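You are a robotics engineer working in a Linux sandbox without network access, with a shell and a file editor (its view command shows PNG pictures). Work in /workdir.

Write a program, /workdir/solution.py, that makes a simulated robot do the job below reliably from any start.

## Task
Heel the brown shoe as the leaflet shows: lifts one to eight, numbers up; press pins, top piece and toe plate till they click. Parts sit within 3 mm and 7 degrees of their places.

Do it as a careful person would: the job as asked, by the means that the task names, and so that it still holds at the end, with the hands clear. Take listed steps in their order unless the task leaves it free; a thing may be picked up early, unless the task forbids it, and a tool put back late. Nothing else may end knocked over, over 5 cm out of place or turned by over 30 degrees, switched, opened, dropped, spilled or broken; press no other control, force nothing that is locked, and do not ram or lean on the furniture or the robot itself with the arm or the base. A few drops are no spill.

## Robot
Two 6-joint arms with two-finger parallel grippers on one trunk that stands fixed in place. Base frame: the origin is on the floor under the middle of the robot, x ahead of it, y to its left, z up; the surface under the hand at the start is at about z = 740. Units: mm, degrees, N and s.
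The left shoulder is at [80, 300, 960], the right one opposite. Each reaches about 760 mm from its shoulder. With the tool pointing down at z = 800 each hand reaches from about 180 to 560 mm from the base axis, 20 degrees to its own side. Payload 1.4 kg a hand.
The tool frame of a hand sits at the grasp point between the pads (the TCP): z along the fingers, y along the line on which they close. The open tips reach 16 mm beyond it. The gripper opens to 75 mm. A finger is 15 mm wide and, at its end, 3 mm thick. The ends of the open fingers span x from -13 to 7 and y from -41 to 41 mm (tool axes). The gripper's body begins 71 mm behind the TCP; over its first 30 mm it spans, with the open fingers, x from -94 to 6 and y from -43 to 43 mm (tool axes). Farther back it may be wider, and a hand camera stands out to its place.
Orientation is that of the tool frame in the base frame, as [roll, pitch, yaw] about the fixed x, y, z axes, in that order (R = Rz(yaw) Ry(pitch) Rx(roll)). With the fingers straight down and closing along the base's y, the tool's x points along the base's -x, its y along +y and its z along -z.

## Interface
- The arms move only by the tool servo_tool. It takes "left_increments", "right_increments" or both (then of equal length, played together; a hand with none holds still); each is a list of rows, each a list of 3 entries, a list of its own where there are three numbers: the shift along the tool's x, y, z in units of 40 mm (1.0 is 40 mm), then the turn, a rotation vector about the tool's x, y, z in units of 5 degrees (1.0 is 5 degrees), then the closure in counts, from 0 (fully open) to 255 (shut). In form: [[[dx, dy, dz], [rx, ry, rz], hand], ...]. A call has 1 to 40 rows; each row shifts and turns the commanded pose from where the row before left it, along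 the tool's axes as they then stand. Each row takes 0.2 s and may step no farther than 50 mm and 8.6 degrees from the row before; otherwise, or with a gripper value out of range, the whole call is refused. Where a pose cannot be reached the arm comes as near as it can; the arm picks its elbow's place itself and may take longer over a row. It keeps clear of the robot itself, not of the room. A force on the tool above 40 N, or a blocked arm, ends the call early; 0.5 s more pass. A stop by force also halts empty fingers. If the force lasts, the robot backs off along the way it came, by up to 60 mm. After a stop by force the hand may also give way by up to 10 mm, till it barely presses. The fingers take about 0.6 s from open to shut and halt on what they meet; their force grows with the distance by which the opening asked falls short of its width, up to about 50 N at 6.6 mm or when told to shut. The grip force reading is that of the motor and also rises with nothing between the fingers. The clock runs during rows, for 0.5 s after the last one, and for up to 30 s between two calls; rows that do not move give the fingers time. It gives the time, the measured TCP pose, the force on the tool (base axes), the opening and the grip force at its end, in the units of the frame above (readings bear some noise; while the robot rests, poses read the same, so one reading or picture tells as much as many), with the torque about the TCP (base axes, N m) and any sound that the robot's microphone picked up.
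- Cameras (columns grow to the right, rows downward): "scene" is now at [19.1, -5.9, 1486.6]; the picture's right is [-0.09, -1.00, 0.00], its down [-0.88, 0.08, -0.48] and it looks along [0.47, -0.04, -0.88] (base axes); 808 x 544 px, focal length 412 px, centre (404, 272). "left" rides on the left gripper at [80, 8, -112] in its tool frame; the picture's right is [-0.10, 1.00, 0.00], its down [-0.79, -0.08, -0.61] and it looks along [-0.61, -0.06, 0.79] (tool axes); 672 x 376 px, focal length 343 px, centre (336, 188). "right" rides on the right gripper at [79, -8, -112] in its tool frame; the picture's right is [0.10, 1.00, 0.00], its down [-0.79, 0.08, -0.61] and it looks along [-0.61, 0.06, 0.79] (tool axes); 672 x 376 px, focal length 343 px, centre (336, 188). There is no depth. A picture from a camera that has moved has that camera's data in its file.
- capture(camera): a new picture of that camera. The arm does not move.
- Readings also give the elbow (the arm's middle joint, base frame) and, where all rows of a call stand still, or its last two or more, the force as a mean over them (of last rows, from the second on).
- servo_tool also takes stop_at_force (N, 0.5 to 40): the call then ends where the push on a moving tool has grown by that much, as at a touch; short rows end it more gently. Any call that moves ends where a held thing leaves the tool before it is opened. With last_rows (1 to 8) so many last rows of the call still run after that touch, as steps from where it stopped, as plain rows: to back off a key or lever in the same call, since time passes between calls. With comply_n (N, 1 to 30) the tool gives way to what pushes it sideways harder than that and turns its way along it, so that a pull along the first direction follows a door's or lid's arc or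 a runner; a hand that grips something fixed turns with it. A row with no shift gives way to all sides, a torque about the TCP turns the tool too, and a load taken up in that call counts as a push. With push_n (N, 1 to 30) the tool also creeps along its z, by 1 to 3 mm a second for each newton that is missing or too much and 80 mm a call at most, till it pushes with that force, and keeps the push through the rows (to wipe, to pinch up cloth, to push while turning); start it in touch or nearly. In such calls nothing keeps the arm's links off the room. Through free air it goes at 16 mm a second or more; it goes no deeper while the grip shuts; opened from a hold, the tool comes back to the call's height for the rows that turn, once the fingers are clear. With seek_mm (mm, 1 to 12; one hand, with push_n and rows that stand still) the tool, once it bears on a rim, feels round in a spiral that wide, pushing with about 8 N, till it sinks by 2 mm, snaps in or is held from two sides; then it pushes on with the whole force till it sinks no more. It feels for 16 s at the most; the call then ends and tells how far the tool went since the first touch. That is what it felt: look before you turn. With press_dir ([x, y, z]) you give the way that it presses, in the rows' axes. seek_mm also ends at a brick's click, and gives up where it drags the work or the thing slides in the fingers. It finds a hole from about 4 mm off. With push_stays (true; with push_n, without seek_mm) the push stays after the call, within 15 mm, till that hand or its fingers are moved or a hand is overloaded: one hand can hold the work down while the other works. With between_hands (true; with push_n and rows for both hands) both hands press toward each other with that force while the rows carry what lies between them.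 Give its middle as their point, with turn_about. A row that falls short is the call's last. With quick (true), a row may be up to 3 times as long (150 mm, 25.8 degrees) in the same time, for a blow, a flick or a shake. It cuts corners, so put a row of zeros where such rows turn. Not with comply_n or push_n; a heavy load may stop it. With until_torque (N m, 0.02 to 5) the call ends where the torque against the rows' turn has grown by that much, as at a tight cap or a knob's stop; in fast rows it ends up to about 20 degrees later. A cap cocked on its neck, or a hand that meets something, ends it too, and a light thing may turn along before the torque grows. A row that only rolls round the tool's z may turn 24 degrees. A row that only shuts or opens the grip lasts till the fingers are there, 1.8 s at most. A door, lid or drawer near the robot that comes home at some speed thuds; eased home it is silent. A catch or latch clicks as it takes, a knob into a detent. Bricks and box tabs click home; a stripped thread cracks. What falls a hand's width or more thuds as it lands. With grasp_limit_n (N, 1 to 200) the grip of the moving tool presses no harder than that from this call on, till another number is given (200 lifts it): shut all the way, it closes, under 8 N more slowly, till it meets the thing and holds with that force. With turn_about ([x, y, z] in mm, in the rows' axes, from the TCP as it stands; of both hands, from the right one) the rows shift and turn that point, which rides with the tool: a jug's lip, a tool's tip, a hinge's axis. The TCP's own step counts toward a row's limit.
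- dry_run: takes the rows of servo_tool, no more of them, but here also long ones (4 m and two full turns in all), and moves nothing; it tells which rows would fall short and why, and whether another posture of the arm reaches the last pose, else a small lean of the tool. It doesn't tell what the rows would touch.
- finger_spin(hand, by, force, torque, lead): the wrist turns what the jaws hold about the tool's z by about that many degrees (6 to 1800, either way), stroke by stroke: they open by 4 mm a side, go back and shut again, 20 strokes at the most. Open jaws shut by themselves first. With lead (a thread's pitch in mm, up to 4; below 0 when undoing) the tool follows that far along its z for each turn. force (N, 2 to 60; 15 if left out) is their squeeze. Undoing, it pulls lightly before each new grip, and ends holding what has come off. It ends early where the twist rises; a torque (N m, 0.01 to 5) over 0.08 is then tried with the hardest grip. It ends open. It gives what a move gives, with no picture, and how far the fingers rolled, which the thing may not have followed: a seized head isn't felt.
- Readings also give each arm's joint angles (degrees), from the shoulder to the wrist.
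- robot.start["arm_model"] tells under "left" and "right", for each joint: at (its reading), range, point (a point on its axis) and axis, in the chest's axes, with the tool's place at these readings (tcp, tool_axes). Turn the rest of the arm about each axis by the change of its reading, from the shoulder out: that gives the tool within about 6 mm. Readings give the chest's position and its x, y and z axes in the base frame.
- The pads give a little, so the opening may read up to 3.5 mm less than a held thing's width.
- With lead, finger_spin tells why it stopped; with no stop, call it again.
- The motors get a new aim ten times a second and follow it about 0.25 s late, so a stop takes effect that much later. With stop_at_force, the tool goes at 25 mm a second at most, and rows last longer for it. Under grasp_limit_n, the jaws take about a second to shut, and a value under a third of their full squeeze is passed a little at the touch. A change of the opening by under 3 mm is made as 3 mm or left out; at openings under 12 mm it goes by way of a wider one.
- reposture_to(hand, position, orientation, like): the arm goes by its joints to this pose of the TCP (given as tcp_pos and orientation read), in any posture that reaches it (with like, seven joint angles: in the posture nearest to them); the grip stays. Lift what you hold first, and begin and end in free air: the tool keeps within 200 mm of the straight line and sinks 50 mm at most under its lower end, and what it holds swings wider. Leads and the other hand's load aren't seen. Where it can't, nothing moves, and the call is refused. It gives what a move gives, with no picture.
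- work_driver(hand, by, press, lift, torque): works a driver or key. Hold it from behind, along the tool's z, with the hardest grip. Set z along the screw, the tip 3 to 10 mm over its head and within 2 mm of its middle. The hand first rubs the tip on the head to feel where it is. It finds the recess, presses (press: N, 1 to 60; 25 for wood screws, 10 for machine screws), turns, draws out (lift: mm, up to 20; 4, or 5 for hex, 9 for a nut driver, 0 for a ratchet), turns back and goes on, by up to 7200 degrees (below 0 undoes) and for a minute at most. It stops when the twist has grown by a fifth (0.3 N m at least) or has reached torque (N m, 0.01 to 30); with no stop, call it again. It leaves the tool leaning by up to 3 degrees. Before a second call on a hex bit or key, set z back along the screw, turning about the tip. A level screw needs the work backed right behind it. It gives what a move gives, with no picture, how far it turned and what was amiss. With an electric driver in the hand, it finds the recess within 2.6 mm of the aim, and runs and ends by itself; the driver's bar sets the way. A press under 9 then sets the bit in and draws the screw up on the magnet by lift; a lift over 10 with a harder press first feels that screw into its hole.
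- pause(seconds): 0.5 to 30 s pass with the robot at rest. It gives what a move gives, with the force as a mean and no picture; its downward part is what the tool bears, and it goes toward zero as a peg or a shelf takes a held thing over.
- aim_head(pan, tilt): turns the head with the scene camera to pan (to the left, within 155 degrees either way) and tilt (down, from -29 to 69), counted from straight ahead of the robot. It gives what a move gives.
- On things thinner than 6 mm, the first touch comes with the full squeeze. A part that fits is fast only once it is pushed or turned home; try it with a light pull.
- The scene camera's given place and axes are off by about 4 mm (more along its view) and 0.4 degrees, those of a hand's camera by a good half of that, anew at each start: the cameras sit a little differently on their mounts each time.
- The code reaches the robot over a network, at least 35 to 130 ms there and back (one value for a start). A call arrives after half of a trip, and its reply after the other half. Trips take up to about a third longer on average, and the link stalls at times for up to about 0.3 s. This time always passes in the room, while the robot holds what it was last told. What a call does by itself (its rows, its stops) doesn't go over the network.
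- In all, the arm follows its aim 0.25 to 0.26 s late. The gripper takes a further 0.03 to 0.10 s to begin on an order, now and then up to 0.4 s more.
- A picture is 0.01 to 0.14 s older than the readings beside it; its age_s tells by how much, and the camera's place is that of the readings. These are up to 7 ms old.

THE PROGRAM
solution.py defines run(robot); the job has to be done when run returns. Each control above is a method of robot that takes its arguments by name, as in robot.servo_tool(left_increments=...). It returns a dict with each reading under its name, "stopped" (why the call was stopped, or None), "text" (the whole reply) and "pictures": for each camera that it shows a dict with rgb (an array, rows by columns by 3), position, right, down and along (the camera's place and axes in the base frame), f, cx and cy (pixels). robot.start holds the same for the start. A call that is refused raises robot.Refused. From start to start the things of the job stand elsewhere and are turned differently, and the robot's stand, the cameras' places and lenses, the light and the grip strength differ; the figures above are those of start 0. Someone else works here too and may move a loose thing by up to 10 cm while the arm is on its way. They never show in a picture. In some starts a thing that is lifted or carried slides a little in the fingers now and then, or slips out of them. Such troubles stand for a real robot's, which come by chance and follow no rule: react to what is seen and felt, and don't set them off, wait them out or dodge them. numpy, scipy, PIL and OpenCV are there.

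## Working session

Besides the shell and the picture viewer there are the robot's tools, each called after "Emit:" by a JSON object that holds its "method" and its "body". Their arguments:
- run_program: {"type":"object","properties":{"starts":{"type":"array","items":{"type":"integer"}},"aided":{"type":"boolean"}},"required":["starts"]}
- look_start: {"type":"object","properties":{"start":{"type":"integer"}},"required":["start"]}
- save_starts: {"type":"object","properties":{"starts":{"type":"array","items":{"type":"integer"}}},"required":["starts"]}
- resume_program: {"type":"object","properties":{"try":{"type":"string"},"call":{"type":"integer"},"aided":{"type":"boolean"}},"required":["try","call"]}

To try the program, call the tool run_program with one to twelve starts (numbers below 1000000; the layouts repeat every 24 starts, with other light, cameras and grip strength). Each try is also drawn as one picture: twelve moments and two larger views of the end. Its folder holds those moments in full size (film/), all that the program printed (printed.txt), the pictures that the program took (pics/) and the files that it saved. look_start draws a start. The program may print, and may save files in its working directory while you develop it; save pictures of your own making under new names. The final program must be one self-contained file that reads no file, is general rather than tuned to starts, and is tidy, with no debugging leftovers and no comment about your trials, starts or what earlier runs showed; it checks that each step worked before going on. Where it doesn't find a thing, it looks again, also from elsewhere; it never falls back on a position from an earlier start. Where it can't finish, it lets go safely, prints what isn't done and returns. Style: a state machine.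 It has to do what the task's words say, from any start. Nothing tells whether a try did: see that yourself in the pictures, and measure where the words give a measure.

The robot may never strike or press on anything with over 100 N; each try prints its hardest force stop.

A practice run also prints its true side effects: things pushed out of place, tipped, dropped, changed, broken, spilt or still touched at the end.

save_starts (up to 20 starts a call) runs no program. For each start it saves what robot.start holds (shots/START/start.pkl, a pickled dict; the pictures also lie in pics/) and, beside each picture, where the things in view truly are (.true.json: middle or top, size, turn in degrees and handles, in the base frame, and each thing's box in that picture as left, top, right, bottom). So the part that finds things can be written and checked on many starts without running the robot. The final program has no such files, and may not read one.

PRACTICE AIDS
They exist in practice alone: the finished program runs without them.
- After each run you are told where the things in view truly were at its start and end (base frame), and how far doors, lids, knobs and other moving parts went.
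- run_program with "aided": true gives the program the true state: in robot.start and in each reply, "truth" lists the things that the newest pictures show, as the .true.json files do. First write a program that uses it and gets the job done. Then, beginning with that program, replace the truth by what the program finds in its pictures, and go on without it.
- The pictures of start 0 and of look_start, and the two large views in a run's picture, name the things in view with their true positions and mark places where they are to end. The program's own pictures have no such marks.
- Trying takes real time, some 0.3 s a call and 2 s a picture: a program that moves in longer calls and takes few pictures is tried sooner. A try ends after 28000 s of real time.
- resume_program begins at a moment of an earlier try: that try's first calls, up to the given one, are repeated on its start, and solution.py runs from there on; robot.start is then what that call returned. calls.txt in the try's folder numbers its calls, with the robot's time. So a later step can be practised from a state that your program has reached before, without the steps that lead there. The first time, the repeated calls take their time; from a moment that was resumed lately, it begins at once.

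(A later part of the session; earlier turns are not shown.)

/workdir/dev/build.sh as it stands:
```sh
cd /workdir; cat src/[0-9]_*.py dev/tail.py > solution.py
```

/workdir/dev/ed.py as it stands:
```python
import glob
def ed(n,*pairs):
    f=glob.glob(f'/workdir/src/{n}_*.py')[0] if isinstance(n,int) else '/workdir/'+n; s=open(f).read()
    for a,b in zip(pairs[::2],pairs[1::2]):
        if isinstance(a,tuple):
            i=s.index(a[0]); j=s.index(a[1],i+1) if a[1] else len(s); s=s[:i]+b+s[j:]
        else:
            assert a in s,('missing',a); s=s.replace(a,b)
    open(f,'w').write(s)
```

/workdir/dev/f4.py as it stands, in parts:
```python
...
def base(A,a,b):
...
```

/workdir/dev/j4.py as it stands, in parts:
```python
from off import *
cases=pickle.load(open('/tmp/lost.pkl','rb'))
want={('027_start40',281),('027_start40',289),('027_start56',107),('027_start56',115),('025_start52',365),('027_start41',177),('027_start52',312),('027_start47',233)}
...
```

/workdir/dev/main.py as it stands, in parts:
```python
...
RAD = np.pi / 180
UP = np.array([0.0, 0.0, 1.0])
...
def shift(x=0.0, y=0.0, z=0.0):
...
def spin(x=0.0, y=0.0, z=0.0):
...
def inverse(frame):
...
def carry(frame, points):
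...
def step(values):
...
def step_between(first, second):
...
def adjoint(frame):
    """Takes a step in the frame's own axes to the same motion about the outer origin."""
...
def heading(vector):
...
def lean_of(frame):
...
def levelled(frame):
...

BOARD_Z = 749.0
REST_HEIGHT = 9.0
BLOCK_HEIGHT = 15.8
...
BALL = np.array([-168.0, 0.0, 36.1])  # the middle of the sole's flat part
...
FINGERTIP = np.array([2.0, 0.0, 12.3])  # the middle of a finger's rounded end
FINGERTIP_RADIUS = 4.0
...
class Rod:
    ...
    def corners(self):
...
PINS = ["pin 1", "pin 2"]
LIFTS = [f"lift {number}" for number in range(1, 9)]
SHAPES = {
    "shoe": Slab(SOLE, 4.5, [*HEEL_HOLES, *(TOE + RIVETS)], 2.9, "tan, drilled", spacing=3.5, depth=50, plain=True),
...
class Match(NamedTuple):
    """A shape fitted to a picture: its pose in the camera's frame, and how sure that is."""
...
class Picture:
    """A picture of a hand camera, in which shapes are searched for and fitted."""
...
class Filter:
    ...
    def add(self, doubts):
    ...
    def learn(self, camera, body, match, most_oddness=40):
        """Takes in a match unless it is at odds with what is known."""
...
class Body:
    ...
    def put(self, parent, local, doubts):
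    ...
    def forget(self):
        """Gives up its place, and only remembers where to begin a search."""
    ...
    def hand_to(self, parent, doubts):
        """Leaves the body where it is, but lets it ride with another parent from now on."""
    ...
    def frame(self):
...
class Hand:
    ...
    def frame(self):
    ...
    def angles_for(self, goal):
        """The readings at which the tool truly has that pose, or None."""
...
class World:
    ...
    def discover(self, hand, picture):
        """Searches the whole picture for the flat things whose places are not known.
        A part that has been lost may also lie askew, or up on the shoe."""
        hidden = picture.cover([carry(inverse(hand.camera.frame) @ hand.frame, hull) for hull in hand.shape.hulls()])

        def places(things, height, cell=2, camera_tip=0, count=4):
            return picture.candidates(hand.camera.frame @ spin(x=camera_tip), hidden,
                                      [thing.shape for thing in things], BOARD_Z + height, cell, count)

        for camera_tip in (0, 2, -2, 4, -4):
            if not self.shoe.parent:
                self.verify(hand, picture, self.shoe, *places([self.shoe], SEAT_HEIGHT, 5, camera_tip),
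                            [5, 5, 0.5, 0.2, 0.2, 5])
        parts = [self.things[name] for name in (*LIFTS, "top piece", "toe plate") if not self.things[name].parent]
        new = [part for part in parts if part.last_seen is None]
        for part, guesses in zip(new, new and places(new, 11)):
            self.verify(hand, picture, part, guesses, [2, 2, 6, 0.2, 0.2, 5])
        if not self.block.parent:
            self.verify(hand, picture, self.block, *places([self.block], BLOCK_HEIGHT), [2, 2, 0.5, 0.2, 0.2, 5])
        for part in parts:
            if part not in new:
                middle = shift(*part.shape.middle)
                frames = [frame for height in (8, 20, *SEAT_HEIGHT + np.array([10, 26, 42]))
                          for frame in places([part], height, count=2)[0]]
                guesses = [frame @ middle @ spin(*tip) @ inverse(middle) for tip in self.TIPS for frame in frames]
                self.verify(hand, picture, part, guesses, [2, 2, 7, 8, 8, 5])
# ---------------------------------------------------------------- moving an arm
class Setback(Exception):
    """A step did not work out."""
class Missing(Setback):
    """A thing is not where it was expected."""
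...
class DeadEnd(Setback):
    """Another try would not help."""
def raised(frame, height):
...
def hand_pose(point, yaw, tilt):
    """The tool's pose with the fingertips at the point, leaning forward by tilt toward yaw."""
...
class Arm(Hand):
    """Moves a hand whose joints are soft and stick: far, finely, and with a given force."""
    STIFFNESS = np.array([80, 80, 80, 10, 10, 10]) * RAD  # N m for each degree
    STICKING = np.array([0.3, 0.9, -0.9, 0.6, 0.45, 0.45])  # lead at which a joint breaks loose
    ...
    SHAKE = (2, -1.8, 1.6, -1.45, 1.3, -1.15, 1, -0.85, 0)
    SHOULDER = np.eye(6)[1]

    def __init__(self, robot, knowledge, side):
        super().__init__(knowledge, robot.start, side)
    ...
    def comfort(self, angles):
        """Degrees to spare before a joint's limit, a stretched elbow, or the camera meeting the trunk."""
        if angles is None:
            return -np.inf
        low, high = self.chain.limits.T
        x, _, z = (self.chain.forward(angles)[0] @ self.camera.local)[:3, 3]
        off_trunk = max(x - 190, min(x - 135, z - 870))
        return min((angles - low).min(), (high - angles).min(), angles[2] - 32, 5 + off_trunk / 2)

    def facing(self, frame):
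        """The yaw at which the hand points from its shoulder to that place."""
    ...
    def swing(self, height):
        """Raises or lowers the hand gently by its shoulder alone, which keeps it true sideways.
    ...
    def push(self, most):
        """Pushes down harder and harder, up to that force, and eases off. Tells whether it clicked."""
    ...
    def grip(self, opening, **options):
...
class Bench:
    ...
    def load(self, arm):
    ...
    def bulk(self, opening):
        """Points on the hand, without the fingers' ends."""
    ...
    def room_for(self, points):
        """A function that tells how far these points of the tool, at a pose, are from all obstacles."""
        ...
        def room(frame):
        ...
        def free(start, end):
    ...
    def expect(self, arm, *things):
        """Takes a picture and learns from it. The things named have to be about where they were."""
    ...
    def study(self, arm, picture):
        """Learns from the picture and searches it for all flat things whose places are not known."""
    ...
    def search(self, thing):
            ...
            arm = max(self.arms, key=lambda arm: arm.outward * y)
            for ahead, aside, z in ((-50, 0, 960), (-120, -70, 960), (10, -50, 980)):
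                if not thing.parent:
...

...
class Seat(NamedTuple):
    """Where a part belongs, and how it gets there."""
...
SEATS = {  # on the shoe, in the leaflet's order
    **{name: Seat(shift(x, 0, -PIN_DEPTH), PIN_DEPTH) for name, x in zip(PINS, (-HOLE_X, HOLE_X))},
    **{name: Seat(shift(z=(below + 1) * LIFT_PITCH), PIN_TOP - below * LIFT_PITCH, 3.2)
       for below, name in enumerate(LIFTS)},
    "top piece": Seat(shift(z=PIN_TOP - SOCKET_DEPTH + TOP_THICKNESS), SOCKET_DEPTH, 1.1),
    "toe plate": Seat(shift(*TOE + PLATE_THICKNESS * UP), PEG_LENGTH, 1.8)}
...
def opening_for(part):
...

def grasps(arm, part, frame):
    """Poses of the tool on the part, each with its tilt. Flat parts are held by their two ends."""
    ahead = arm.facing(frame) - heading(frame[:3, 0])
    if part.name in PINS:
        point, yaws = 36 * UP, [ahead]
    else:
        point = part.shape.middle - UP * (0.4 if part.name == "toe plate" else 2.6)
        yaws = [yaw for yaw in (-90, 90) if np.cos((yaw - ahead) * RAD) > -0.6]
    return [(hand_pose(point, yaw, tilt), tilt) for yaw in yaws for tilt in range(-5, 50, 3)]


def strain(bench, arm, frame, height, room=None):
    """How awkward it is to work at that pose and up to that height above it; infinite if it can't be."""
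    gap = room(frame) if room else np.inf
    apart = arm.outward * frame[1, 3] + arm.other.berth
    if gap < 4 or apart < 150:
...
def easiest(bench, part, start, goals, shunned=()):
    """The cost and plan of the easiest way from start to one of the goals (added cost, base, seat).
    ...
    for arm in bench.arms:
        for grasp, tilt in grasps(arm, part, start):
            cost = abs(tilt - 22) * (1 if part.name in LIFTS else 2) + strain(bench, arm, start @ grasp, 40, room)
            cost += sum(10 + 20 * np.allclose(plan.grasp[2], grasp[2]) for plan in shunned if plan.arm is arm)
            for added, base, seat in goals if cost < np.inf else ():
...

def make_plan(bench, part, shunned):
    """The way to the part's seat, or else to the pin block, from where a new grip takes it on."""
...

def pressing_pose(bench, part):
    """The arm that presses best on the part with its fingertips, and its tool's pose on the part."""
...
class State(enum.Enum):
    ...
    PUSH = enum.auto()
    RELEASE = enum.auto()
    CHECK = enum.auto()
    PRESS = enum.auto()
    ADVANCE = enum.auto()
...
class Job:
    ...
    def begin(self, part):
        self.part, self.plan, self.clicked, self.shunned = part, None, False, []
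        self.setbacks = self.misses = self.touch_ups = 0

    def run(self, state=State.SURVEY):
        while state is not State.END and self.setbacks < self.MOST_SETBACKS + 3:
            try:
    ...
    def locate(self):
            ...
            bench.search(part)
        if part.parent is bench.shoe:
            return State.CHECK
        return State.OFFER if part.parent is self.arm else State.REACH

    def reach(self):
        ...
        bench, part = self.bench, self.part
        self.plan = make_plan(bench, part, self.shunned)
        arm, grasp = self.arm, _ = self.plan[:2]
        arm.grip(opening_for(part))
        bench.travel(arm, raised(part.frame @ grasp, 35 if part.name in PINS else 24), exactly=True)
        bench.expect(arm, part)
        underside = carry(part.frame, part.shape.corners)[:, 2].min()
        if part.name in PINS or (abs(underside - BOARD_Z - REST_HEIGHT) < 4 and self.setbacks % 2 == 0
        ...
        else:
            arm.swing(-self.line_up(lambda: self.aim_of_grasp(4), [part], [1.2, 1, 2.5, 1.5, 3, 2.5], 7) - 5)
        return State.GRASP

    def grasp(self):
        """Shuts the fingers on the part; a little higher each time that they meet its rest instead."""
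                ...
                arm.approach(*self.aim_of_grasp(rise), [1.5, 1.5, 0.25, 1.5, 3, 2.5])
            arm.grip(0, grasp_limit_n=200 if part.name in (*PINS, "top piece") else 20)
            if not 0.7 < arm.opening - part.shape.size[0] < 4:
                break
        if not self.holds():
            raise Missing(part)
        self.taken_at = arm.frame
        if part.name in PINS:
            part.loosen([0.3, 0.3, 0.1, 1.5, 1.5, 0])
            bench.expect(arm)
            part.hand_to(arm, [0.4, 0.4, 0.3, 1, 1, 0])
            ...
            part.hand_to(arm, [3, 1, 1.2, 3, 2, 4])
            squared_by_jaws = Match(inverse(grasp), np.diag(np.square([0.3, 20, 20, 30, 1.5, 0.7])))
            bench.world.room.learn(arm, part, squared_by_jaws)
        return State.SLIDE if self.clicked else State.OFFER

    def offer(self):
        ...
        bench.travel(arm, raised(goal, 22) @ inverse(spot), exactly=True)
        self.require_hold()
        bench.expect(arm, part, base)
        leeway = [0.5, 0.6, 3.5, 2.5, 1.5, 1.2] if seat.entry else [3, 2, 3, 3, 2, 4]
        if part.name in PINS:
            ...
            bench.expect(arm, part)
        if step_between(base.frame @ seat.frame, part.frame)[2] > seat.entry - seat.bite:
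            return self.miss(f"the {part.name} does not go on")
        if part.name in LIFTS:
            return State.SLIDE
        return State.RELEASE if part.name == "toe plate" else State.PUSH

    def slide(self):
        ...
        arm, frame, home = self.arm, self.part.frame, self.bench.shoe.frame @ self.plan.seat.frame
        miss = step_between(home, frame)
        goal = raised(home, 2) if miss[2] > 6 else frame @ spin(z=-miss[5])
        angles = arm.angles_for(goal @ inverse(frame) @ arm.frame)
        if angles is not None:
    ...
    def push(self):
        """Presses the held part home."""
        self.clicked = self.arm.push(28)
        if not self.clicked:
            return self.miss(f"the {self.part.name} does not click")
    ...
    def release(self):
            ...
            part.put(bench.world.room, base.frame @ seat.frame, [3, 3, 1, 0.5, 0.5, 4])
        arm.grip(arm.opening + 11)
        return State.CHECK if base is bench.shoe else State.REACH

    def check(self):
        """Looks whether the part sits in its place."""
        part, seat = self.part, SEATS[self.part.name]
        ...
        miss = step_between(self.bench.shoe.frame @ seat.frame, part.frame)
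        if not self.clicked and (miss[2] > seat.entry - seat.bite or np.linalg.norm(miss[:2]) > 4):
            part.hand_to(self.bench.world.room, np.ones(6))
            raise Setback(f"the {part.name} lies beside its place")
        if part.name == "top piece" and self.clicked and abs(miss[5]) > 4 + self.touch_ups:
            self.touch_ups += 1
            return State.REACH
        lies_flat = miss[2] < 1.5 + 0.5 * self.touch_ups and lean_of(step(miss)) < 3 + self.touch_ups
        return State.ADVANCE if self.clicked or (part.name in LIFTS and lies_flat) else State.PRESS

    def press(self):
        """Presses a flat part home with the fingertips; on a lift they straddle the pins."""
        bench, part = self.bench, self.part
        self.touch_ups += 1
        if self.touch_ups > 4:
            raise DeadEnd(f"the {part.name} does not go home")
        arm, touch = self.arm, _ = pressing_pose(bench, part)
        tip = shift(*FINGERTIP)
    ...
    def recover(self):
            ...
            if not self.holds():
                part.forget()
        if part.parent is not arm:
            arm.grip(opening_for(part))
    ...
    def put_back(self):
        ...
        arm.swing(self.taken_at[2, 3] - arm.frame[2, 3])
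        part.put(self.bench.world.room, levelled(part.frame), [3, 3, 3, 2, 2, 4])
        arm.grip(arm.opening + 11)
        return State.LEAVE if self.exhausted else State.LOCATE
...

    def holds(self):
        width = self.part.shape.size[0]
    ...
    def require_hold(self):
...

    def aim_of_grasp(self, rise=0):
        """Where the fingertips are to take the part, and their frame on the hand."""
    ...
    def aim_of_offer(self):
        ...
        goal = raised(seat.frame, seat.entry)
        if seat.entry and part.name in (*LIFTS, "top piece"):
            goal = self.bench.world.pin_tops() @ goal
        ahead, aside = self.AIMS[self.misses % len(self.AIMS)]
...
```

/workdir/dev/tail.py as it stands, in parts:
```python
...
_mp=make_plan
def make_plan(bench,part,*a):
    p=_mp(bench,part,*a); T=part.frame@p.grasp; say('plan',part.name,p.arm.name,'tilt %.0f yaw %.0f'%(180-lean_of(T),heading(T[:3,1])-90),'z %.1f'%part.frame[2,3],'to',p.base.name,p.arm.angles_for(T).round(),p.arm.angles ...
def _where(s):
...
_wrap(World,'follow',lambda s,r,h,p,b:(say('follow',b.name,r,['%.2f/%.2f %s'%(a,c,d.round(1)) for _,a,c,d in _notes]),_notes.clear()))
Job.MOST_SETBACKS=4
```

```bash
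cd /workdir/dev; python - <<'E'
from ed import ed
ed(4,'''                          for frame in places([part], height, count=2)[0]]
''','''                          for frame in places([part], height, count=2)[0]
                          if frame[0, 3] < self.shoe.frame[0, 3] + BOARD_BEYOND_SHOE]
''')
ed(2,'''BOARD_Z = 749.0
''','''BOARD_Z, BOARD_BEYOND_SHOE = 749.0, 150.0
''')
ed(6,'''((-50, 0, 960), (-120, -70, 960), (10, -50, 980))''','''((0, -30, 980), (-100, 0, 960), (-120, -70, 960), (-60, 80, 960), (60, 90, 960))''')
ed(7,('def grasps(','def strain('),'''def grasps(arm, part, frame):
    """Poses of the tool on the part, each with its tilt and whether it takes the part by its sides.
    Flat parts are held by their two ends, unless they have been lost and lie awkwardly."""
    ahead, lost = arm.facing(frame) - heading(frame[:3, 0]), part.last_seen is not None
    sides = [0, 180] if lost and part.name in HEEL else []
    if part.name in PINS:
        point, yaws = 36 * UP, [ahead]
    else:
        point = part.shape.middle - UP * {"toe plate": 0.4, "top piece": 4.0}.get(part.name, 3.0)
        yaws = [yaw for yaw in (-90, 90, *sides) if np.cos((yaw - ahead) * RAD) > -0.6]
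    return [(hand_pose(point, yaw, tilt), tilt, yaw in sides)
            for yaw in yaws for tilt in range(-29 if lost else -5, 50, 3)]


''',
'''        for grasp, tilt in grasps(arm, part, start):
            cost = abs(tilt - 22) * (1 if part.name in LIFTS else 2) + strain(bench, arm, start @ grasp, 40, room)
''','''        for grasp, tilt, by_sides in grasps(arm, part, start):
            cost = abs(tilt - 22) * (1 if part.name in LIFTS else 2) + 40 * by_sides
            cost += strain(bench, arm, start @ grasp, 40, room)
''',
'''                if part.name in PINS:
                    home = base''','''                if by_sides and base is bench.shoe:
                    continue
                if part.name in PINS:
                    home = base''',
('def make_plan(','def pressing_pose('),'''def tipping_places(bench, part):
    """Places on the sole where a lift stands on its side and leans so far that it turns over."""
    radius, ahead = part.shape.size[1] / 2, -heading(bench.shoe.frame[:3, 0])
    leaning = shift(radius) @ spin(y=-112) @ shift(radius)
    return [Seat(shift(*BALL) @ spin(z=ahead + yaw) @ leaning @ spin(z=side) @ shift(*-part.shape.middle))
            for yaw in (0, 35, -35) for side in (90, -90)]


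def make_plan(bench, part, shunned, may_rest):
    """The way to the part's seat, or to the sole if it lies face down. Where that is hard,
    the way to the pin block, from where a new grip takes it on; best laid across, with its ends free."""
    homes = [(0, bench.shoe, seat) for seat in (tipping_places(bench, part) if part.face_down else [SEATS[part.name]])]
    cost, plan = easiest(bench, part, part.frame, homes, shunned)
    detour = 200 if part.name == "toe plate" else 45
    if cost > detour and may_rest and part.name not in PINS:
        square, goals = heading(bench.shoe.frame[:3, 0]) - heading(bench.block.frame[:3, 0]), list(homes)
        for yaw, added in {60: 0, -60: 0, 85: 10, -85: 10, 0: 40, 30: 50, -30: 50}.items():
            rest = Seat(shift(z=part.shape.thickness) @ spin(z=square + yaw) @ shift(*-part.shape.middle))
            onward, _ = easiest(bench, part, bench.block.frame @ rest.frame, homes)
            goals.append((detour + added + onward, bench.block, rest))
        cost, plan = easiest(bench, part, part.frame, [goal for goal in goals if goal[0] < np.inf], shunned)
    if cost == np.inf:
        raise Missing(part, "out of reach")
    return plan


''',
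'''    RELEASE = enum.auto()
''','''    RELEASE = enum.auto()
    TIP_OVER = enum.auto()
''',
'''        if part.parent is bench.shoe:
            return State.CHECK
        return State.OFFER if part.parent is self.arm else State.REACH
''','''        if part.parent is self.arm:
            return State.OFFER
        if part.parent is bench.shoe or self.engaged():
            part.hand_to(bench.shoe, np.zeros(6))
            return State.CHECK
        self.plan = None
        return State.REACH
''',
'''make_plan(bench, part, self.shunned)
''','''make_plan(bench, part, self.shunned, may_rest=not self.plan)
''',
'''[1.2, 1, 2.5, 1.5, 3, 2.5], 7) - 5)
''','''[1.2, 1, 2.5, 1.5, 3, 2.5], 7) - 4.6)
        if part.name in LIFTS[:-1] and 1.6 < self.overhang() < 5:
            arm.swing(self.overhang() - 6.3)
''',
'''200 if part.name in (*PINS, "top piece") else 20)
            if not 0.7 < arm.opening - part.shape.size[0] < 4:''','''200 if part.name in PINS else 20)
            if not 0.7 < arm.opening - self.width() < 4:''',
'''            squared_by_jaws = Match(inverse(grasp), np.diag(np.square([0.3, 20, 20, 30, 1.5, 0.7])))
            bench.world.room.learn(arm, part, squared_by_jaws)
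''','''            play_in_jaws = adjoint(spin(z=heading(grasp[:3, 1]))) * [0.3, 20, 20, 30, 1.5, 0.7]
            bench.world.room.learn(arm, part, Match(inverse(grasp), play_in_jaws @ play_in_jaws.T))
''',
'''        self.require_hold()
        bench.expect(arm, part, base)
''','''        if not self.holds():
            raise Setback(f"the {part.name} has slipped out of the fingers")
        if part.face_down and base is bench.shoe:
            return State.TIP_OVER
        bench.expect(arm, part, base)
''',
'''part.frame)[2] > seat.entry - seat.bite:
            return self.miss''','''part.frame)[2] > max(seat.entry - seat.bite, self.overhang() + 0.8):
            return self.miss''',
'''        miss = step_between(home, frame)
        goal = raised(home, 2) if miss[2] > 6 else frame @ spin(z=-miss[5])
''','''        miss, lowest = step_between(home, frame), max(self.overhang() - 0.4, 2)
        goal = raised(home, lowest) if miss[2] > lowest + 4 else frame @ spin(z=-miss[5])
''',
'''        self.clicked = self.arm.push(28)
''','''        self.arm.grip(0, grasp_limit_n=200)
        self.clicked = self.arm.push(28)
''',
'''    def check(self):
''','''    def tip_over(self):
        """Stands the lift on the sole and lets it go, so that it comes to lie with its number up."""
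        self.arm.swing(-30)
        self.part.forget()
        self.arm.grip(75)
        self.setbacks += 1
        return State.LOCATE

    def check(self):
''',
'''        if not self.clicked and (miss[2] > seat.entry - seat.bite or np.linalg.norm(miss[:2]) > 4):
            part.hand_to(self.bench.world.room, np.ones(6))
            raise Setback(f"the {part.name} lies beside its place")
''','''        if not self.clicked and not self.engaged():
            raise Missing(part, "beside its place")
''',
'''            arm.grip(opening_for(part))
        arm.swing(12)
        if part.parent is arm and (self.exhausted or self.setbacks % 2 == 0 and part.name in (*LIFTS, "top piece")):
''','''            arm.grip(arm.opening + 11)
        arm.swing(12)
        if part.parent is arm and (self.exhausted or self.setbacks % 2 == 0 and part.name in HEEL):
''',
'''        part.put(self.bench.world.room, levelled(part.frame), [3, 3, 3, 2, 2, 4])
''','''        part.forget()
''',
('    def holds(self):','    def aim_of_grasp('),'''    def width(self):
        """Of the part, from finger to finger."""
        return self.part.shape.size[np.abs(self.plan.grasp[:2, 1]).argmax()]

    def holds(self):
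        width = self.width()
        return max(width - 5, width / 3) < self.arm.opening < width + 2

    def overhang(self):
        """How far the fingertips reach below the part."""
        height = carry(inverse(self.part.frame) @ self.arm.frame, FINGERTIP)[2] - FINGERTIP_RADIUS
        return self.part.shape.corners[:, 2].min() - height

    def engaged(self):
        """Whether the part has gone onto its pins or into its holes, the right way round."""
        part, seat = self.part, SEATS[self.part.name]
        miss = step_between(self.bench.shoe.frame @ seat.frame, part.frame)
        square = np.linalg.norm(miss[:2]) < 4 and abs(miss[5]) < 25 and not part.face_down
        return square and -8 < miss[2] < seat.entry - seat.bite

''',
'''part.name in (*LIFTS, "top piece"):
            goal''','''part.name in HEEL:
            goal''')
ed(2,'''SHAPES = {''','''HEEL = [*LIFTS, "top piece"]
SHAPES = {''')
ed(4,'''(*LIFTS, "top piece", "toe plate")''','''(*HEEL, "toe plate")''')
E
cat mc.py; cat mock.py | head -80
```

```text
"""planner under perturbed arm errors"""
from off import *
E=[]
for d in sorted(glob.glob('/workdir/runs/021_*')):
    job=unpickle(list(states(d.split('/')[-1]))[-1][2])
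    for a in job.bench.arms: v=a.knowledge.values; E.append((v[a.offsets],v[a.sag],v[a.base]))
rng=np.random.default_rng(int(sys.argv[1])); MOVE=float(sys.argv[3]) if len(sys.argv)>3 else 0
if sys.argv[1]=='0': print([np.r_[np.mean(x,0),np.std(x,0)] for x in zip(*E)])
class R: start=pickle.load(open('/workdir/shots/0/start.pkl','rb'))
for B in [(455,-45),(405,55),(505,55),(505,5),(505,-45),(455,55),(455,-95),(455,105),(455,5),(505,-95)][:2 if len(sys.argv)>4 else 99][len(sys.argv)>4:]:
    fails=[]; hand=0; tilts=[]; t0=time.time()
    for it in range(int(sys.argv[2])):
        b=Bench(R); room=b.world.room
        for a in b.arms:
            for sl,X in zip((a.offsets,a.sag,a.base),zip(*E)): room.values[sl]=np.mean(X,0)+1.2*np.std(X,0)*rng.normal(size=len(X[0]))
        at=lambda x,y,z:shift(x+B[0]-455,y+B[1]+45,z)@spin(z=90)
        T={'shoe':at(500.2,16,871.8),'block':at(345,-87.5,764.8),'top piece':at(345,28,765.5),'toe plate':at(345,-190,761.6)}
        for k,(x,y) in enumerate([(540,270),(425,-315),(425,165),(540,-420),(540,165),(425,270),(425,-420),(540,-315)],1): T[f'lift {k}']=at(x,y+23,762)
        for n,F in T.items(): b.things[n].put(room,F,np.ones(6))
        for p,x in zip(b.pins,(-22.5,22.5)): p.put(b.block,shift(x,0,-BLOCK_HEIGHT),np.ones(6))
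        b.choose_berths()
        for n in SEATS:
            part=b.things[n]; leg=0; d=np.zeros(2)
            if MOVE and n not in PINS:
                while 1:
                    d=turn(UP*rng.uniform(0,360))[:2,0]*rng.uniform(30,MOVE); F=shift(*d)@part.frame@spin(z=rng.uniform(-30,30))
                    if (np.abs((inverse(b.shoe.frame)@F)[:2,3]-STAND[0,:2])>STAND[1,:2]+25).any(): break
                part.put(room,F,np.ones(6))
            try:
                while 1:
                    p=make_plan(b,part,[]); tilts.append(90-heading(np.r_[np.linalg.norm(p.grasp[:2,2])*np.sign(-p.grasp[2,0]),-p.grasp[2,2]]))
                    if p.base is b.shoe: break
                    part.put(room,p.base.frame@p.seat.frame,np.ones(6)); leg+=1; hand+=1
            except Setback: fails.append('%s/%d%s'%(n,leg,d.round() if MOVE else ''))
            part.put(b.shoe,SEATS[n].frame,np.ones(6))
    print(B,'handovers %.1f tilt %.0f..%.0f'%(hand/(it+1),min(tilts),max(tilts)),fails,'%.0fs'%(time.time()-t0),flush=True)
"""A crude stand-in for the robot: catches Python errors and planning failures before a real try."""
import sys,os,runpy
from load import *
class Mock:
    class Refused(Exception): pass
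    def __init__(s,st,fault=None):
        S=pickle.load(open(f'/workdir/shots/{st}/start.pkl','rb')); s.S=S; s.fault=fault
        B={0:(455,-45),1:(405,55),2:(505,55),3:(505,5),4:(505,-45),6:(455,55),10:(455,-95),11:(455,105),12:(455,5),19:(505,-95)}[st]
        at=lambda x,y,z:shift(x+B[0]-455,y+B[1]+45,z)@spin(z=90)
        s.T={'shoe':at(500.2,16,871.8),'block':at(345,-87.5,764.8),'top piece':at(345,28,765.5),'toe plate':at(345,-190,761.6),'pin 1':at(345,-110,749),'pin 2':at(345,-65,749)}
        for k,(x,y) in enumerate([(540,270),(425,-315),(425,165),(540,-420),(540,165),(425,270),(425,-420),(540,-315)],1): s.T[f'lift {k}']=at(x,y+23,762)
        s.H={k:Hand(Filter(),S,k) for k in('left','right')}; s.cmd={k:h.reading for k,h in s.H.items()}; s.pose=dict(s.cmd); s.open={k:75. for k in s.H}; s.held={k:None for k in s.H}; s.F={k:np.zeros(3) for k in s.H}
        s.t=0; s.n=0; s.np=0; s.done=set(); s.text=''; s.start={**S,**s.reply(),'pictures':{k:s.shot(k) for k in s.H}}
    def reply(s):
        d=dict(clock=s.t,stopped=None,text='',**({'heard':s.text} if s.text else {})); s.text=''
        from scipy.spatial.transform import Rotation as Rot
        for k,T in s.pose.items(): d.update({k+'_tcp_pos':T[:3,3],k+'_orientation':Rot.from_matrix(T[:3,:3]).as_euler('xyz',True),k+'_joint angles':np.insert(s.H[k].chain.solve(T),2,0),k+'_opening':s.open[k],k+'_force':s.F[k]})
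        return d
    def pause(s,seconds): s.t+=seconds; return s.reply()
    def floor(s,p,name=None):
        l=carry(inverse(s.T['shoe']),p); n=sum(k in s.done for k in LIFTS)
        if name in PINS and abs(abs(l[0])-11)<2 and abs(l[1])<2: return 861.3
        if -22<l[0]<26 and abs(l[1])<22: return 871.8+4.5*n+7.5*('top piece' in s.done)
        if -60<l[0]<52 and abs(l[1])<33: return 871.8
        if -233<l[0]<-100 and abs(l[1])<40: return 907.9+3.5*('toe plate' in s.done)
        l=carry(inverse(s.T['block']),p)
        return 764.8 if name not in PINS and abs(l[0])<42 and abs(l[1])<15 else 749
    def sunk(s,k,T):
        d=max(s.floor(p)-p[2]+3.8 for p in carry(T,np.vstack(both_fingers([FINGERTIP],s.open[k]))))
        if s.held[k]:
            n,L=s.held[k]; p=(T@L)[:3,3]; d=max(d,s.floor(p,n)-p[2]+getattr(SHAPES[n],'thickness',0))
        return d
    def drop(s,k):
        n=s.held[k][0]; s.held[k]=None; T=s.T[n]
        if n in PINS and T[2,2]<0: T=T@shift(z=51)@spin(x=180)
        z=s.floor(T[:3,3],n)
        if n in PINS and (T[2,3]>z+12 or lean_of(T)>20): s.T[n]=shift(T[0,3],T[1,3],751.5)@spin(z=heading(T[:3,2]))@spin(y=90); return
        T=levelled(T); T[2,3]=z+getattr(SHAPES[n],'thickness',0); s.T[n]=T
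        if z>800: s.done.add(n)
    def servo_tool(s,**kw):
        s.n+=1; s.t+=.5
        for k in s.H:
            Q=[]
            for d,r,g in kw.get(k+'_increments',[]):
                assert np.linalg.norm(d)<=1.25 and np.linalg.norm(r)<=1.72
                s.t+=.2; s.cmd[k]=s.cmd[k]@step(np.r_[np.array(d)*40,np.array(r)*5]); ch=s.H[k].chain; q=ch.solve(s.cmd[k]); Q.append(q)
                if q is None or (q<ch.limits[:,0]).any() or (q>ch.limits[:,1]).any(): print('MOCK unreachable',s.n,q)
            if k+'_increments' not in kw: continue
            q0=ch.solve(s.pose[k]); e=q+Arm.DROOP-q0
            shaken=np.zeros(6,bool) if len(Q)<9 else (Q[-2]-Q[-1])*(Q[-3]-Q[-1])<-.03
            e=np.where(shaken,e,np.sign(e)*np.maximum(abs(e)-abs(Arm.STICKING)*.9,0))
            deep=s.sunk(k,ch.forward(q0+e)[0])
            if s.sunk(k,s.pose[k])>-4: deep=s.sunk(k,s.pose[k])+s.pose[k][2,3]-ch.forward(q0+e)[0][2,3]
            s.F[k]=UP*max(0,deep)*.3
            if deep>0 and s.sunk(k,s.pose[k])>-9: s.pose[k]=raised(s.pose[k],s.sunk(k,s.pose[k]))
            else: s.pose[k]=raised(ch.forward(q0+e)[0],max(deep,0))
            if deep>40: s.text='snap'
            o=75*(1-g/255); T=s.pose[k]
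            if s.held[k]: s.T[s.held[k][0]]=T@s.held[k][1]
            if s.held[k] and o>s.open[k]: s.drop(k)
            if not s.held[k]:
                was=s.open[k]; s.open[k]=o
                for n,O in s.T.items():
                    c=carry(inverse(T)@O,SHAPES[n].corners); l=carry(inverse(O)@T,FINGERTIP); C=SHAPES[n].corners
                    if n not in('shoe','block') and (l>C.min(0)-2).all() and (l<C.max(0)+2).all() and o<np.ptp(c[:,1])<was: s.held[k]=n,inverse(T)@O; s.open[k]=np.ptp(c[:,1])-.5; s.done.discard(n)
            if s.fault: s.fault(s,k)
        return s.reply()
    def capture(s,camera): s.np+=1; return dict(pictures={camera:s.shot(camera)},stopped=None,text='')
    def shot(s,k):
        C=s.pose[k]@s.H[k].camera.local; V=inverse(C); im=np.full((752,1344,3),(140,125,95),np.uint8)
        def poly(T,P,col,hull=False):
            P=carry(V@T,P)
            if (P[:,2]<10).any(): P=P[P[:,2]>10]
            if len(P)<3: return
            u=((P[:,:2]/P[:,2:]*686.2+(671.5,375.5))*16).astype(np.int32); cv2.fillPoly(im,[cv2.convexHull(u) if hull else u],tuple(map(float,col)),8,4)
        for n,T in sorted(s.T.items(),key=lambda e:e[1][2,3]+(51*e[1][2,2] if e[0] in PINS else 0)):
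            S=SHAPES[n]
            if n in PINS: poly(T,S.edges(inverse(V@T)[:3,3],343)[0],(105,95,90),True); continue
            col=np.array({'tan, drilled':(185,145,85),'black':(30,30,33),'grey':(130,130,135)}.get(S.face) or((130,65,40),(215,180,120))[S.face%2])
            poly(T,S.outline-UP*S.thickness,col*.6); poly(T,S.outline,col)
```

```bash
cd /workdir/dev; python - <<'E'
from ed import ed
ed(7,('''        if not self.clicked and not self.engaged():''','''    def press(self):'''),'''        if part.name == "top piece" and self.clicked and abs(miss[5]) > 4 + self.touch_ups:
            self.touch_ups += 1
            return State.REACH
        lies_flat = miss[2] < 1.5 + 0.5 * self.touch_ups and lean_of(step(miss)) < 3 + self.touch_ups
        if self.clicked or (part.name in LIFTS and lies_flat and np.linalg.norm(miss[:2]) < 4):
            return State.ADVANCE
        if self.worth_pressing():
            return State.PRESS
        part.hand_to(self.bench.world.room, np.ones(6))
        raise Setback(f"the {part.name} has not gone home")

''',
'''        if self.touch_ups > 4:
            raise DeadEnd(f"the {part.name} does not go home")
''','',
'self.engaged()','self.worth_pressing()',
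'''    def engaged(self):
        """Whether the part has gone onto its pins or into its holes, the right way round."""''','''    def worth_pressing(self):
        """Whether the part has begun to go on, the right way round, and has not been pressed in vain."""''',
'''        return square and -8 < miss[2] < seat.entry - seat.bite
''','''        return square and -8 < miss[2] < seat.entry - seat.bite and self.touch_ups < 3
''',
'''        if part.name in LIFTS:
            return State.SLIDE
''','''        self.touch_ups = 0
        if part.name in LIFTS:
            return State.SLIDE
''')
ed('dev/mc.py','make_plan(b,part,[])','make_plan(b,part,[],not leg)',
"part.put(room,p.base.frame@p.seat.frame,np.ones(6)); leg+=1; hand+=1","part.put(room,p.base.frame@p.seat.frame,np.ones(6)); leg+=1; hand+=1; yaws.append('%s%s%.0f'%(n[-1],p.arm.name[0],heading(p.seat.frame[:3,0])))",
"fails=[];","fails=[]; yaws=[];",
"fails,'%.0fs'","fails,' '.join(yaws[:14]),'%.0fs'")
E
python mc.py 1 4 | cut -c1-220
```

```text
(455, -45) handovers 0.0 tilt 22..34 []  9s
(405, 55) handovers 1.0 tilt 7..43 [] 2r60 4r60 7r60 2r60 51s
(505, 55) handovers 4.0 tilt 10..31 [] 2r60 4r-60 7r-60 8r60 2r60 4r-60 7r-60 8r-60 2r60 4r-60 7r-60 8r-60 2r60 4r-60 76s
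(505, 5) handovers 4.0 tilt 13..34 [] 2r-60 4r-60 7r-60 8r-60 2r-60 4r-60 7r-60 8r-60 2r-60 4r-60 7r-60 8r-60 2r-60 4r-60 74s
(505, -45) handovers 0.0 tilt 22..40 []  9s
(455, 55) handovers 4.0 tilt 10..28 [] 2r60 4r60 7r60 8r60 2r60 4r-60 7r-60 8r-60 2r60 4r60 7r60 8r60 2r60 4r60 63s
(455, -95) handovers 0.0 tilt 22..37 []  8s
(455, 105) handovers 4.0 tilt 13..28 [] 2r60 4r60 7r60 8r60 2r60 4r60 7r60 8r60 2r60 4r60 7r60 8r60 2r60 4r60 65s
(455, 5) handovers 0.5 tilt 16..43 [] 2r-60 4r-60 37s
(505, -95) handovers 1.2 tilt 22..43 [] 1l-60 1l-60 3l-60 5l-60 6l-60 44s
```

```bash
cd /workdir/dev; cat > j5.py <<'E'
from off import *
cases=pickle.load(open('/tmp/lost.pkl','rb')); done=set()
for run,c,_,side,name,shot,w,b in cases:
    k=(run[1:3]+':'+run[-2:],name,w['tilt'],tuple(w['centre']))
    if k in done or (w['tilt']==0 and 755<w['centre'][2]<900): continue
    b,=pickle.loads(b); arm=b.arms[side=='right']; b.arms[1].other,b.arms[0].other=b.arms
    for t in b.things.values(): t.face_down=False
    p=b.things[name]
    if w['tilt']==180:
        p.put(b.world.room,shift(*w['centre'])@spin(z=w['yaw'])@shift(*-p.shape.middle+2*UP),np.ones(6)); p.face_down=True
    else:
        q=carry(inverse(arm.camera.frame),w['centre']); x,y=(q[:2]/q[2]*shot['f']+(shot['cx'],shot['cy'])).astype(int)
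        if not(q[2]>0 and 20<x<650 and 35<y<260): continue
        b.study(arm,Picture(shot))
    if not p.parent: continue
    done.add(k); out=[]; t0=time.time()
    try:
        for leg in range(2):
            pl=make_plan(b,p,[],not leg); T=p.frame@pl.grasp; G=pl.base.frame@pl.seat.frame@pl.grasp
            out.append('%s %s>%s %s'%(pl.arm.name[0],pl.arm.angles_for(T).round().astype(int),pl.base.name,pl.arm.angles_for(G).round().astype(int)))
            if pl.base is b.shoe: break
            p.put(b.world.room,pl.base.frame@pl.seat.frame,np.ones(6))
    except Setback as e: out.append(str(e))
    print(*k,w['yaw'],'|',' ; '.join(out),'%.0fs'%(time.time()-t0),flush=True)
print(b.arms[0].chain.limits.T)
E
python j5.py | sed 's/  */ /g' | cut -c1-230
```

```text
27:35 lift 7 0 (386.0, -5.0, 751.0) -88.0 | l [ 47 40 103 15 108 47]>shoe [18 24 91 35 97 16] 0s
27:35 lift 8 180 (406.0, 86.0, 751.0) -83.0 | l [ 40 32 123 -5 115 41]>block [ 29 34 111 32 51 -90] ; l [ 32 33 112 31 57 -87]>shoe [ 53 61 66 40 169 -100] 5s
27:37 lift 5 10 (551.0, 202.0, 756.0) -90.0 | l [ 15 56 70 37 102 7]>shoe [28 44 61 57 99 23] 0s
27:39 lift 5 0 (596.0, 207.0, 751.0) -130.0 | the lift 5 is out of reach 4s
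27:40 lift 3 180 (566.0, 189.0, 751.0) 39.0 | the lift 3 is out of reach 4s
27:45 lift 4 20 (502.0, 23.0, 911.0) -93.0 | r [35 41 63 47 97 39]>shoe [ 43 39 76 29 116 33] 1s
27:47 lift 2 2 (501.0, -29.0, 914.0) -89.0 | r [ 35 40 63 49 105 27]>shoe [ 37 40 73 39 108 28] 1s
27:47 lift 7 18 (544.0, -297.0, 759.0) -83.0 | the lift 7 is out of reach 5s
27:52 lift 4 0 (485.0, 80.0, 751.0) 50.0 | l [ 24 41 106 -1 80 -11]>block [ 42 58 66 47 56 -74] ; r [ 25 26 135 -19 66 -26]>shoe [ 39 49 60 34 114 32] 5s
27:52 lift 5 10 (599.0, 153.0, 756.0) -90.0 | l [ 20 56 75 16 108 14]>shoe [ 33 45 62 39 108 29] 0s
27:52 lift 6 12 (556.0, 191.0, 756.0) -90.0 | l [ 14 40 109 -12 97 13]>shoe [ 33 49 55 46 107 30] 0s
27:52 lift 6 180 (554.0, 144.0, 751.0) 95.0 | l [18 56 72 30 97 23]>block [49 52 77 29 84 -9] ; r [ 50 52 88 50 116 -65]>shoe [ 23 24 129 -56 112 5] 6s
27:56 lift 1 180 (518.0, 184.0, 751.0) -70.0 | the lift 1 is out of reach 3s
27:60 lift 4 13 (568.0, -328.0, 757.0) -87.0 | r [-2 47 92 9 90 -5]>shoe [ 48 49 61 36 124 38] 1s
27:60 top piece 0 (500.0, 68.0, 914.0) -91.0 | l [28 42 59 59 98 30]>shoe [ 29 43 59 59 100 31] 1s
27:60 toe plate 23 (504.0, -162.0, 910.0) -90.0 | r [10 31 81 44 75 18]>shoe [20 35 71 54 99 19] 0s
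27:62 lift 5 51 (498.0, 22.0, 911.0) -92.0 | l [ 43 30 122 -46 130 10]>shoe [ 35 44 64 49 107 32] 1s
27:66 toe plate 0 (453.0, -101.0, 909.0) -88.0 | r [27 28 81 51 98 27]>shoe [ 28 29 80 52 100 30] 0s
25:52 toe plate 15 (557.0, -205.0, 911.0) -90.0 | r [ 5 40 63 52 76 11]>shoe [11 42 60 56 93 12] 0s
25:56 lift 7 22 (252.0, 10.0, 756.0) -17.0 | l [ 67 22 137 -6 100 -42]>block [ 47 32 111 30 70 -69] ; l [ 49 35 106 42 100 112]>shoe [24 37 69 65 95 27] 7s
25:60 lift 4 0 (473.0, -111.0, 910.0) -89.0 | r [ 31 15 110 13 113 22]>shoe [ 48 49 61 35 124 38] 1s
[[-148. -88. 2. -88. 2. -118.]
 [ 173. 118. 175. 88. 178. 118.]]
```

```bash
cd /workdir/dev; python - <<'E'
from ed import ed
ed(5,'''        low, high = self.chain.limits.T
''','''        low, high = self.chain.limits.T + self.STRETCHED
''','''(high - angles).min(), angles[2] - 32, 5''','''(high - angles).min(), 5''',
'''    SHOULDER = np.eye(6)[1]
''','''    SHOULDER = np.eye(6)[1]
    STRETCHED = np.array([(0, 0, 30, 0, 20, 0), (0, 0, 0, 0, -20, 0)])  # shunned ends of the joints' ranges
''','a stretched elbow, or','a stretched joint, or')
ed('dev/j5.py',"except Setback as e: out.append(str(e))","""except Setback as e:
        out.append(str(e)+' shoe %s n %s'%(b.shoe.frame[:2,3].round(),p.frame[:3,2].round(2))); room=b.room_for(b.bulk(opening_for(p)))
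        for a in b.arms:
            best={}
            for g,t,s in grasps(a,p,p.frame):
                T=p.frame@g; gap=room(T); cf=min(a.comfort(a.angles_for(raised(T,r))) for r in (0,40)); y=round(heading(T[:3,1])-90)
                best[y]=max(best.get(y,(-1e9,)),(min(gap-4,cf-5),t,gap,cf))
            out+=['\\n   %s yaw %d %s'%(a.name[0],y,np.round(v)) for y,v in best.items() if v[0]>-40]""","    print(*k,w['yaw']","    if 'reach' in ''.join(out) or p.face_down: print(*k,w['yaw']")
E
python j5.py | sed 's/  */ /g' | cut -c1-230
```

```text
27:35 lift 8 180 (406.0, 86.0, 751.0) -83.0 | l [ 40 32 123 -5 115 41]>block [ 29 34 111 32 51 -90] ; l [ 58 51 90 52 113 -58]>shoe [ 47 31 117 -50 135 8] 5s
27:39 lift 5 0 (596.0, 207.0, 751.0) -130.0 | the lift 5 is out of reach shoe [547. 123.] n [ 0.03 -0.02 1. ] ; 
 l yaw -41 [-10. 19. -6. 5.] ; 
 l yaw 49 [-34. 43. -30. 27.] ; 
 l yaw -131 [-30. -2. -26. -3.] 6s
27:40 lift 3 180 (566.0, 189.0, 751.0) 39.0 | the lift 3 is out of reach shoe [549. 126.] n [0. 0. 1.] ; 
 l yaw -51 [-21. 46. -17. 33.] ; 
 l yaw 39 [-18. 13. -14. -11.] ; 
 r yaw 39 [-40. 49. -36. 9.] 5s
27:47 lift 7 18 (544.0, -297.0, 759.0) -83.0 | the lift 7 is out of reach shoe [498. -34.] n [0.07 0.29 0.96] ; 
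 r yaw 8 [-18. 4. -14. -1.] ; 
 r yaw -264 [-8. 49. -4. 5.] ; 
 r yaw -84 [-23. -29. -19. 10.] 6s
27:52 lift 6 180 (554.0, 144.0, 751.0) 95.0 | l [18 56 72 30 97 23]>block [49 52 77 29 84 -9] ; r [ 50 52 88 50 116 -65]>shoe [ 23 24 129 -56 112 5] 6s
27:56 lift 1 180 (518.0, 184.0, 751.0) -70.0 | the lift 1 is out of reach shoe [457. 115.] n [0. 0. 1.] ; 
 l yaw 20 [-13. 25. -9. 52.] ; 
 l yaw -70 [-11. 43. -7. 31.] ; 
 l yaw -250 [ -2. -29. 10. 3.] ; 
 r yaw 20 [-36. 49. -32. 5.] 4s
[[-148. -88. 2. -88. 2. -118.]
 [ 173. 118. 175. 88. 178. 118.]]
```

```bash
cd /workdir; sh dev/build.sh; cd dev; python mock.py 1 2>&1 | tail -8 | cut -c1-200; tail -25 mock.py | cut -c1-220
```

```text
    try: r=old(s)
           ~~~^^^
  File "/workdir/solution.py", line 1405, in reach
    self.plan = make_plan(bench, part, self.shunned, may_rest=not self.plan)
                ~~~~~~~~~^^^^^^^^^^^^^^^^^^^^^^^^^^^^^^^^^^^^^^^^^^^^^^^^^^^
TypeError: make_plan() got an unexpected keyword argument 'may_rest'

mock 1 done 0 calls 10 pics 6 sim 16 real 5
        return s.reply()
    def capture(s,camera): s.np+=1; return dict(pictures={camera:s.shot(camera)},stopped=None,text='')
    def shot(s,k):
        C=s.pose[k]@s.H[k].camera.local; V=inverse(C); im=np.full((752,1344,3),(140,125,95),np.uint8)
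        def poly(T,P,col,hull=False):
            P=carry(V@T,P)
            if (P[:,2]<10).any(): P=P[P[:,2]>10]
            if len(P)<3: return
            u=((P[:,:2]/P[:,2:]*686.2+(671.5,375.5))*16).astype(np.int32); cv2.fillPoly(im,[cv2.convexHull(u) if hull else u],tuple(map(float,col)),8,4)
        for n,T in sorted(s.T.items(),key=lambda e:e[1][2,3]+(51*e[1][2,2] if e[0] in PINS else 0)):
            S=SHAPES[n]
            if n in PINS: poly(T,S.edges(inverse(V@T)[:3,3],343)[0],(105,95,90),True); continue
            col=np.array({'tan, drilled':(185,145,85),'black':(30,30,33),'grey':(130,130,135)}.get(S.face) or((130,65,40),(215,180,120))[S.face%2])
            poly(T,S.outline-UP*S.thickness,col*.6); poly(T,S.outline,col)
            for m,_ in S.marks: poly(T,m,(50,35,20))
            if n in LIFTS:
                for y,x in zip(*np.nonzero(NUMERALS[S.face-1])):
                    for c in NUMERAL_Y: poly(T,np.array([(.4,.4,0),(.4,-.4,0),(-.4,-.4,0),(-.4,.4,0)])+(5.5-x,y-7.5+c,0),((235,)*3,(50,40,30))[S.face%2])
        for f in both_fingers([FINGER_LINES[1][1],FINGER_LINES[0][1],FINGER_LINES[0][0],*FINGER_LINES[2][:2],FINGER_LINES[3][1],(7,0,-70),(7,24,-70)],s.open[k]): poly(s.pose[k],f,(45,45,48))
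        return dict(rgb=cv2.resize(im,(672,376),interpolation=cv2.INTER_AREA),f=343.1,cx=336,cy=188,position=C[:3,3],right=C[:3,0],down=C[:3,1],along=C[:3,2])
def go(st,fault=None):
    d=f'/tmp/mock{st}'; os.system(f'rm -rf {d}; mkdir -p {d}'); os.chdir(d); M=Mock(st,fault); t=time.time()
    runpy.run_path('/workdir/solution.py')['run'](M); print('mock',st,'done',len(M.done),'calls',M.n,'pics',M.np,'sim %.0f real %.0f'%(M.t,time.time()-t))
if __name__=='__main__':
    for a in sys.argv[1:]: go(int(a))
```

```bash
cd /workdir/dev; python - <<'E'
from ed import ed
ed('dev/tail.py','''def make_plan(bench,part,*a):
    p=_mp(bench,part,*a);''','''def make_plan(bench,part,*a,**k):
    p=_mp(bench,part,*a,**k);''','Job.MOST_SETBACKS=4','Job.MOST_SETBACKS=6')
E
cd ..; sh dev/build.sh; cd dev; python mock.py 1 2>&1 | tail -8 | cut -c1-200; grep -a "XX\|MISS" /tmp/mock1/log.txt | head
```

```text
Stopped: the lift 1 is not where it was expected. Not done: lift 1, lift 2, lift 3, lift 4, lift 5, lift 6, lift 7, lift 8, top piece, toe plate.
mock 1 done 2 calls 104 pics 44 sim 166 real 23
[77 90] XX grasp lift 1 the lift 1 is not where it was expected
[91 105] XX grasp lift 1 the lift 1 is not where it was expected
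[104 119] XX grasp lift 1 the lift 1 is not where it was expected
[118 133] XX grasp lift 1 the lift 1 is not where it was expected
[131 147] XX grasp lift 1 the lift 1 is not where it was expected
[145 162] XX grasp lift 1 the lift 1 is not where it was expected
```

```bash
cd /workdir/dev; sed -i 's/(l>C.min(0)-2)/(l>C.min(0)-5)/' mock.py; python mock.py 1 2>&1 | tail -8 | cut -c1-200; grep -a "XX\|MISS" /tmp/mock1/log.txt | head; grep -a "^\S* \S* grip" /tmp/mock1/log.txt
```

```text
mock 1 done 12 calls 212 pics 105 sim 403 real 46
[24 27] grip 5.256776693274519 [-0.    0.15 36.35]
[32 38] grip 5.256776693274519 [ 1.16  0.89  2.82  0.84 -1.04 -0.02]
[50 59] grip 5.25535888534884 [-0.22 -0.13 36.07]
[58 69] grip 5.25535888534884 [ 1.12  0.97  2.81  0.85 -0.92 -0.05]
[77 90] grip 69.07623494518114 [11.17  3.   -7.12]
[97 116] grip 66.54019363245673 [ 9.67  2.5  -7.06]
[112 141] grip 66.52462146409013 [15.11 -1.46 -7.03]
[133 169] grip 63.92624916800011 [ 9.37  2.85 -7.01]
[152 193] grip 61.29179514639502 [ 8.05  3.09 -7.19]
[167 219] grip 61.33343386719746 [12.48 -1.42 -7.02]
[185 242] grip 58.73173510146704 [ 6.78  2.94 -7.07]
[203 265] grip 56.092101243969 [ 4.24  3.66 -7.01]
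[223 291] grip 53.52963083624518 [ 4.13  2.97 -7.02]
[241 314] grip 50.90533714957712 [ 2.64  0.89 -2.73]
[261 343] grip 47.95983768930839 [ 3.79  3.25 -4.77]
[268 352] grip 47.95983768930839 [-0.35  2.3  -0.77  1.31 -0.79  1.81]
[290 373] grip 27.99719014133642 [-9.36  2.81 -1.36]
```

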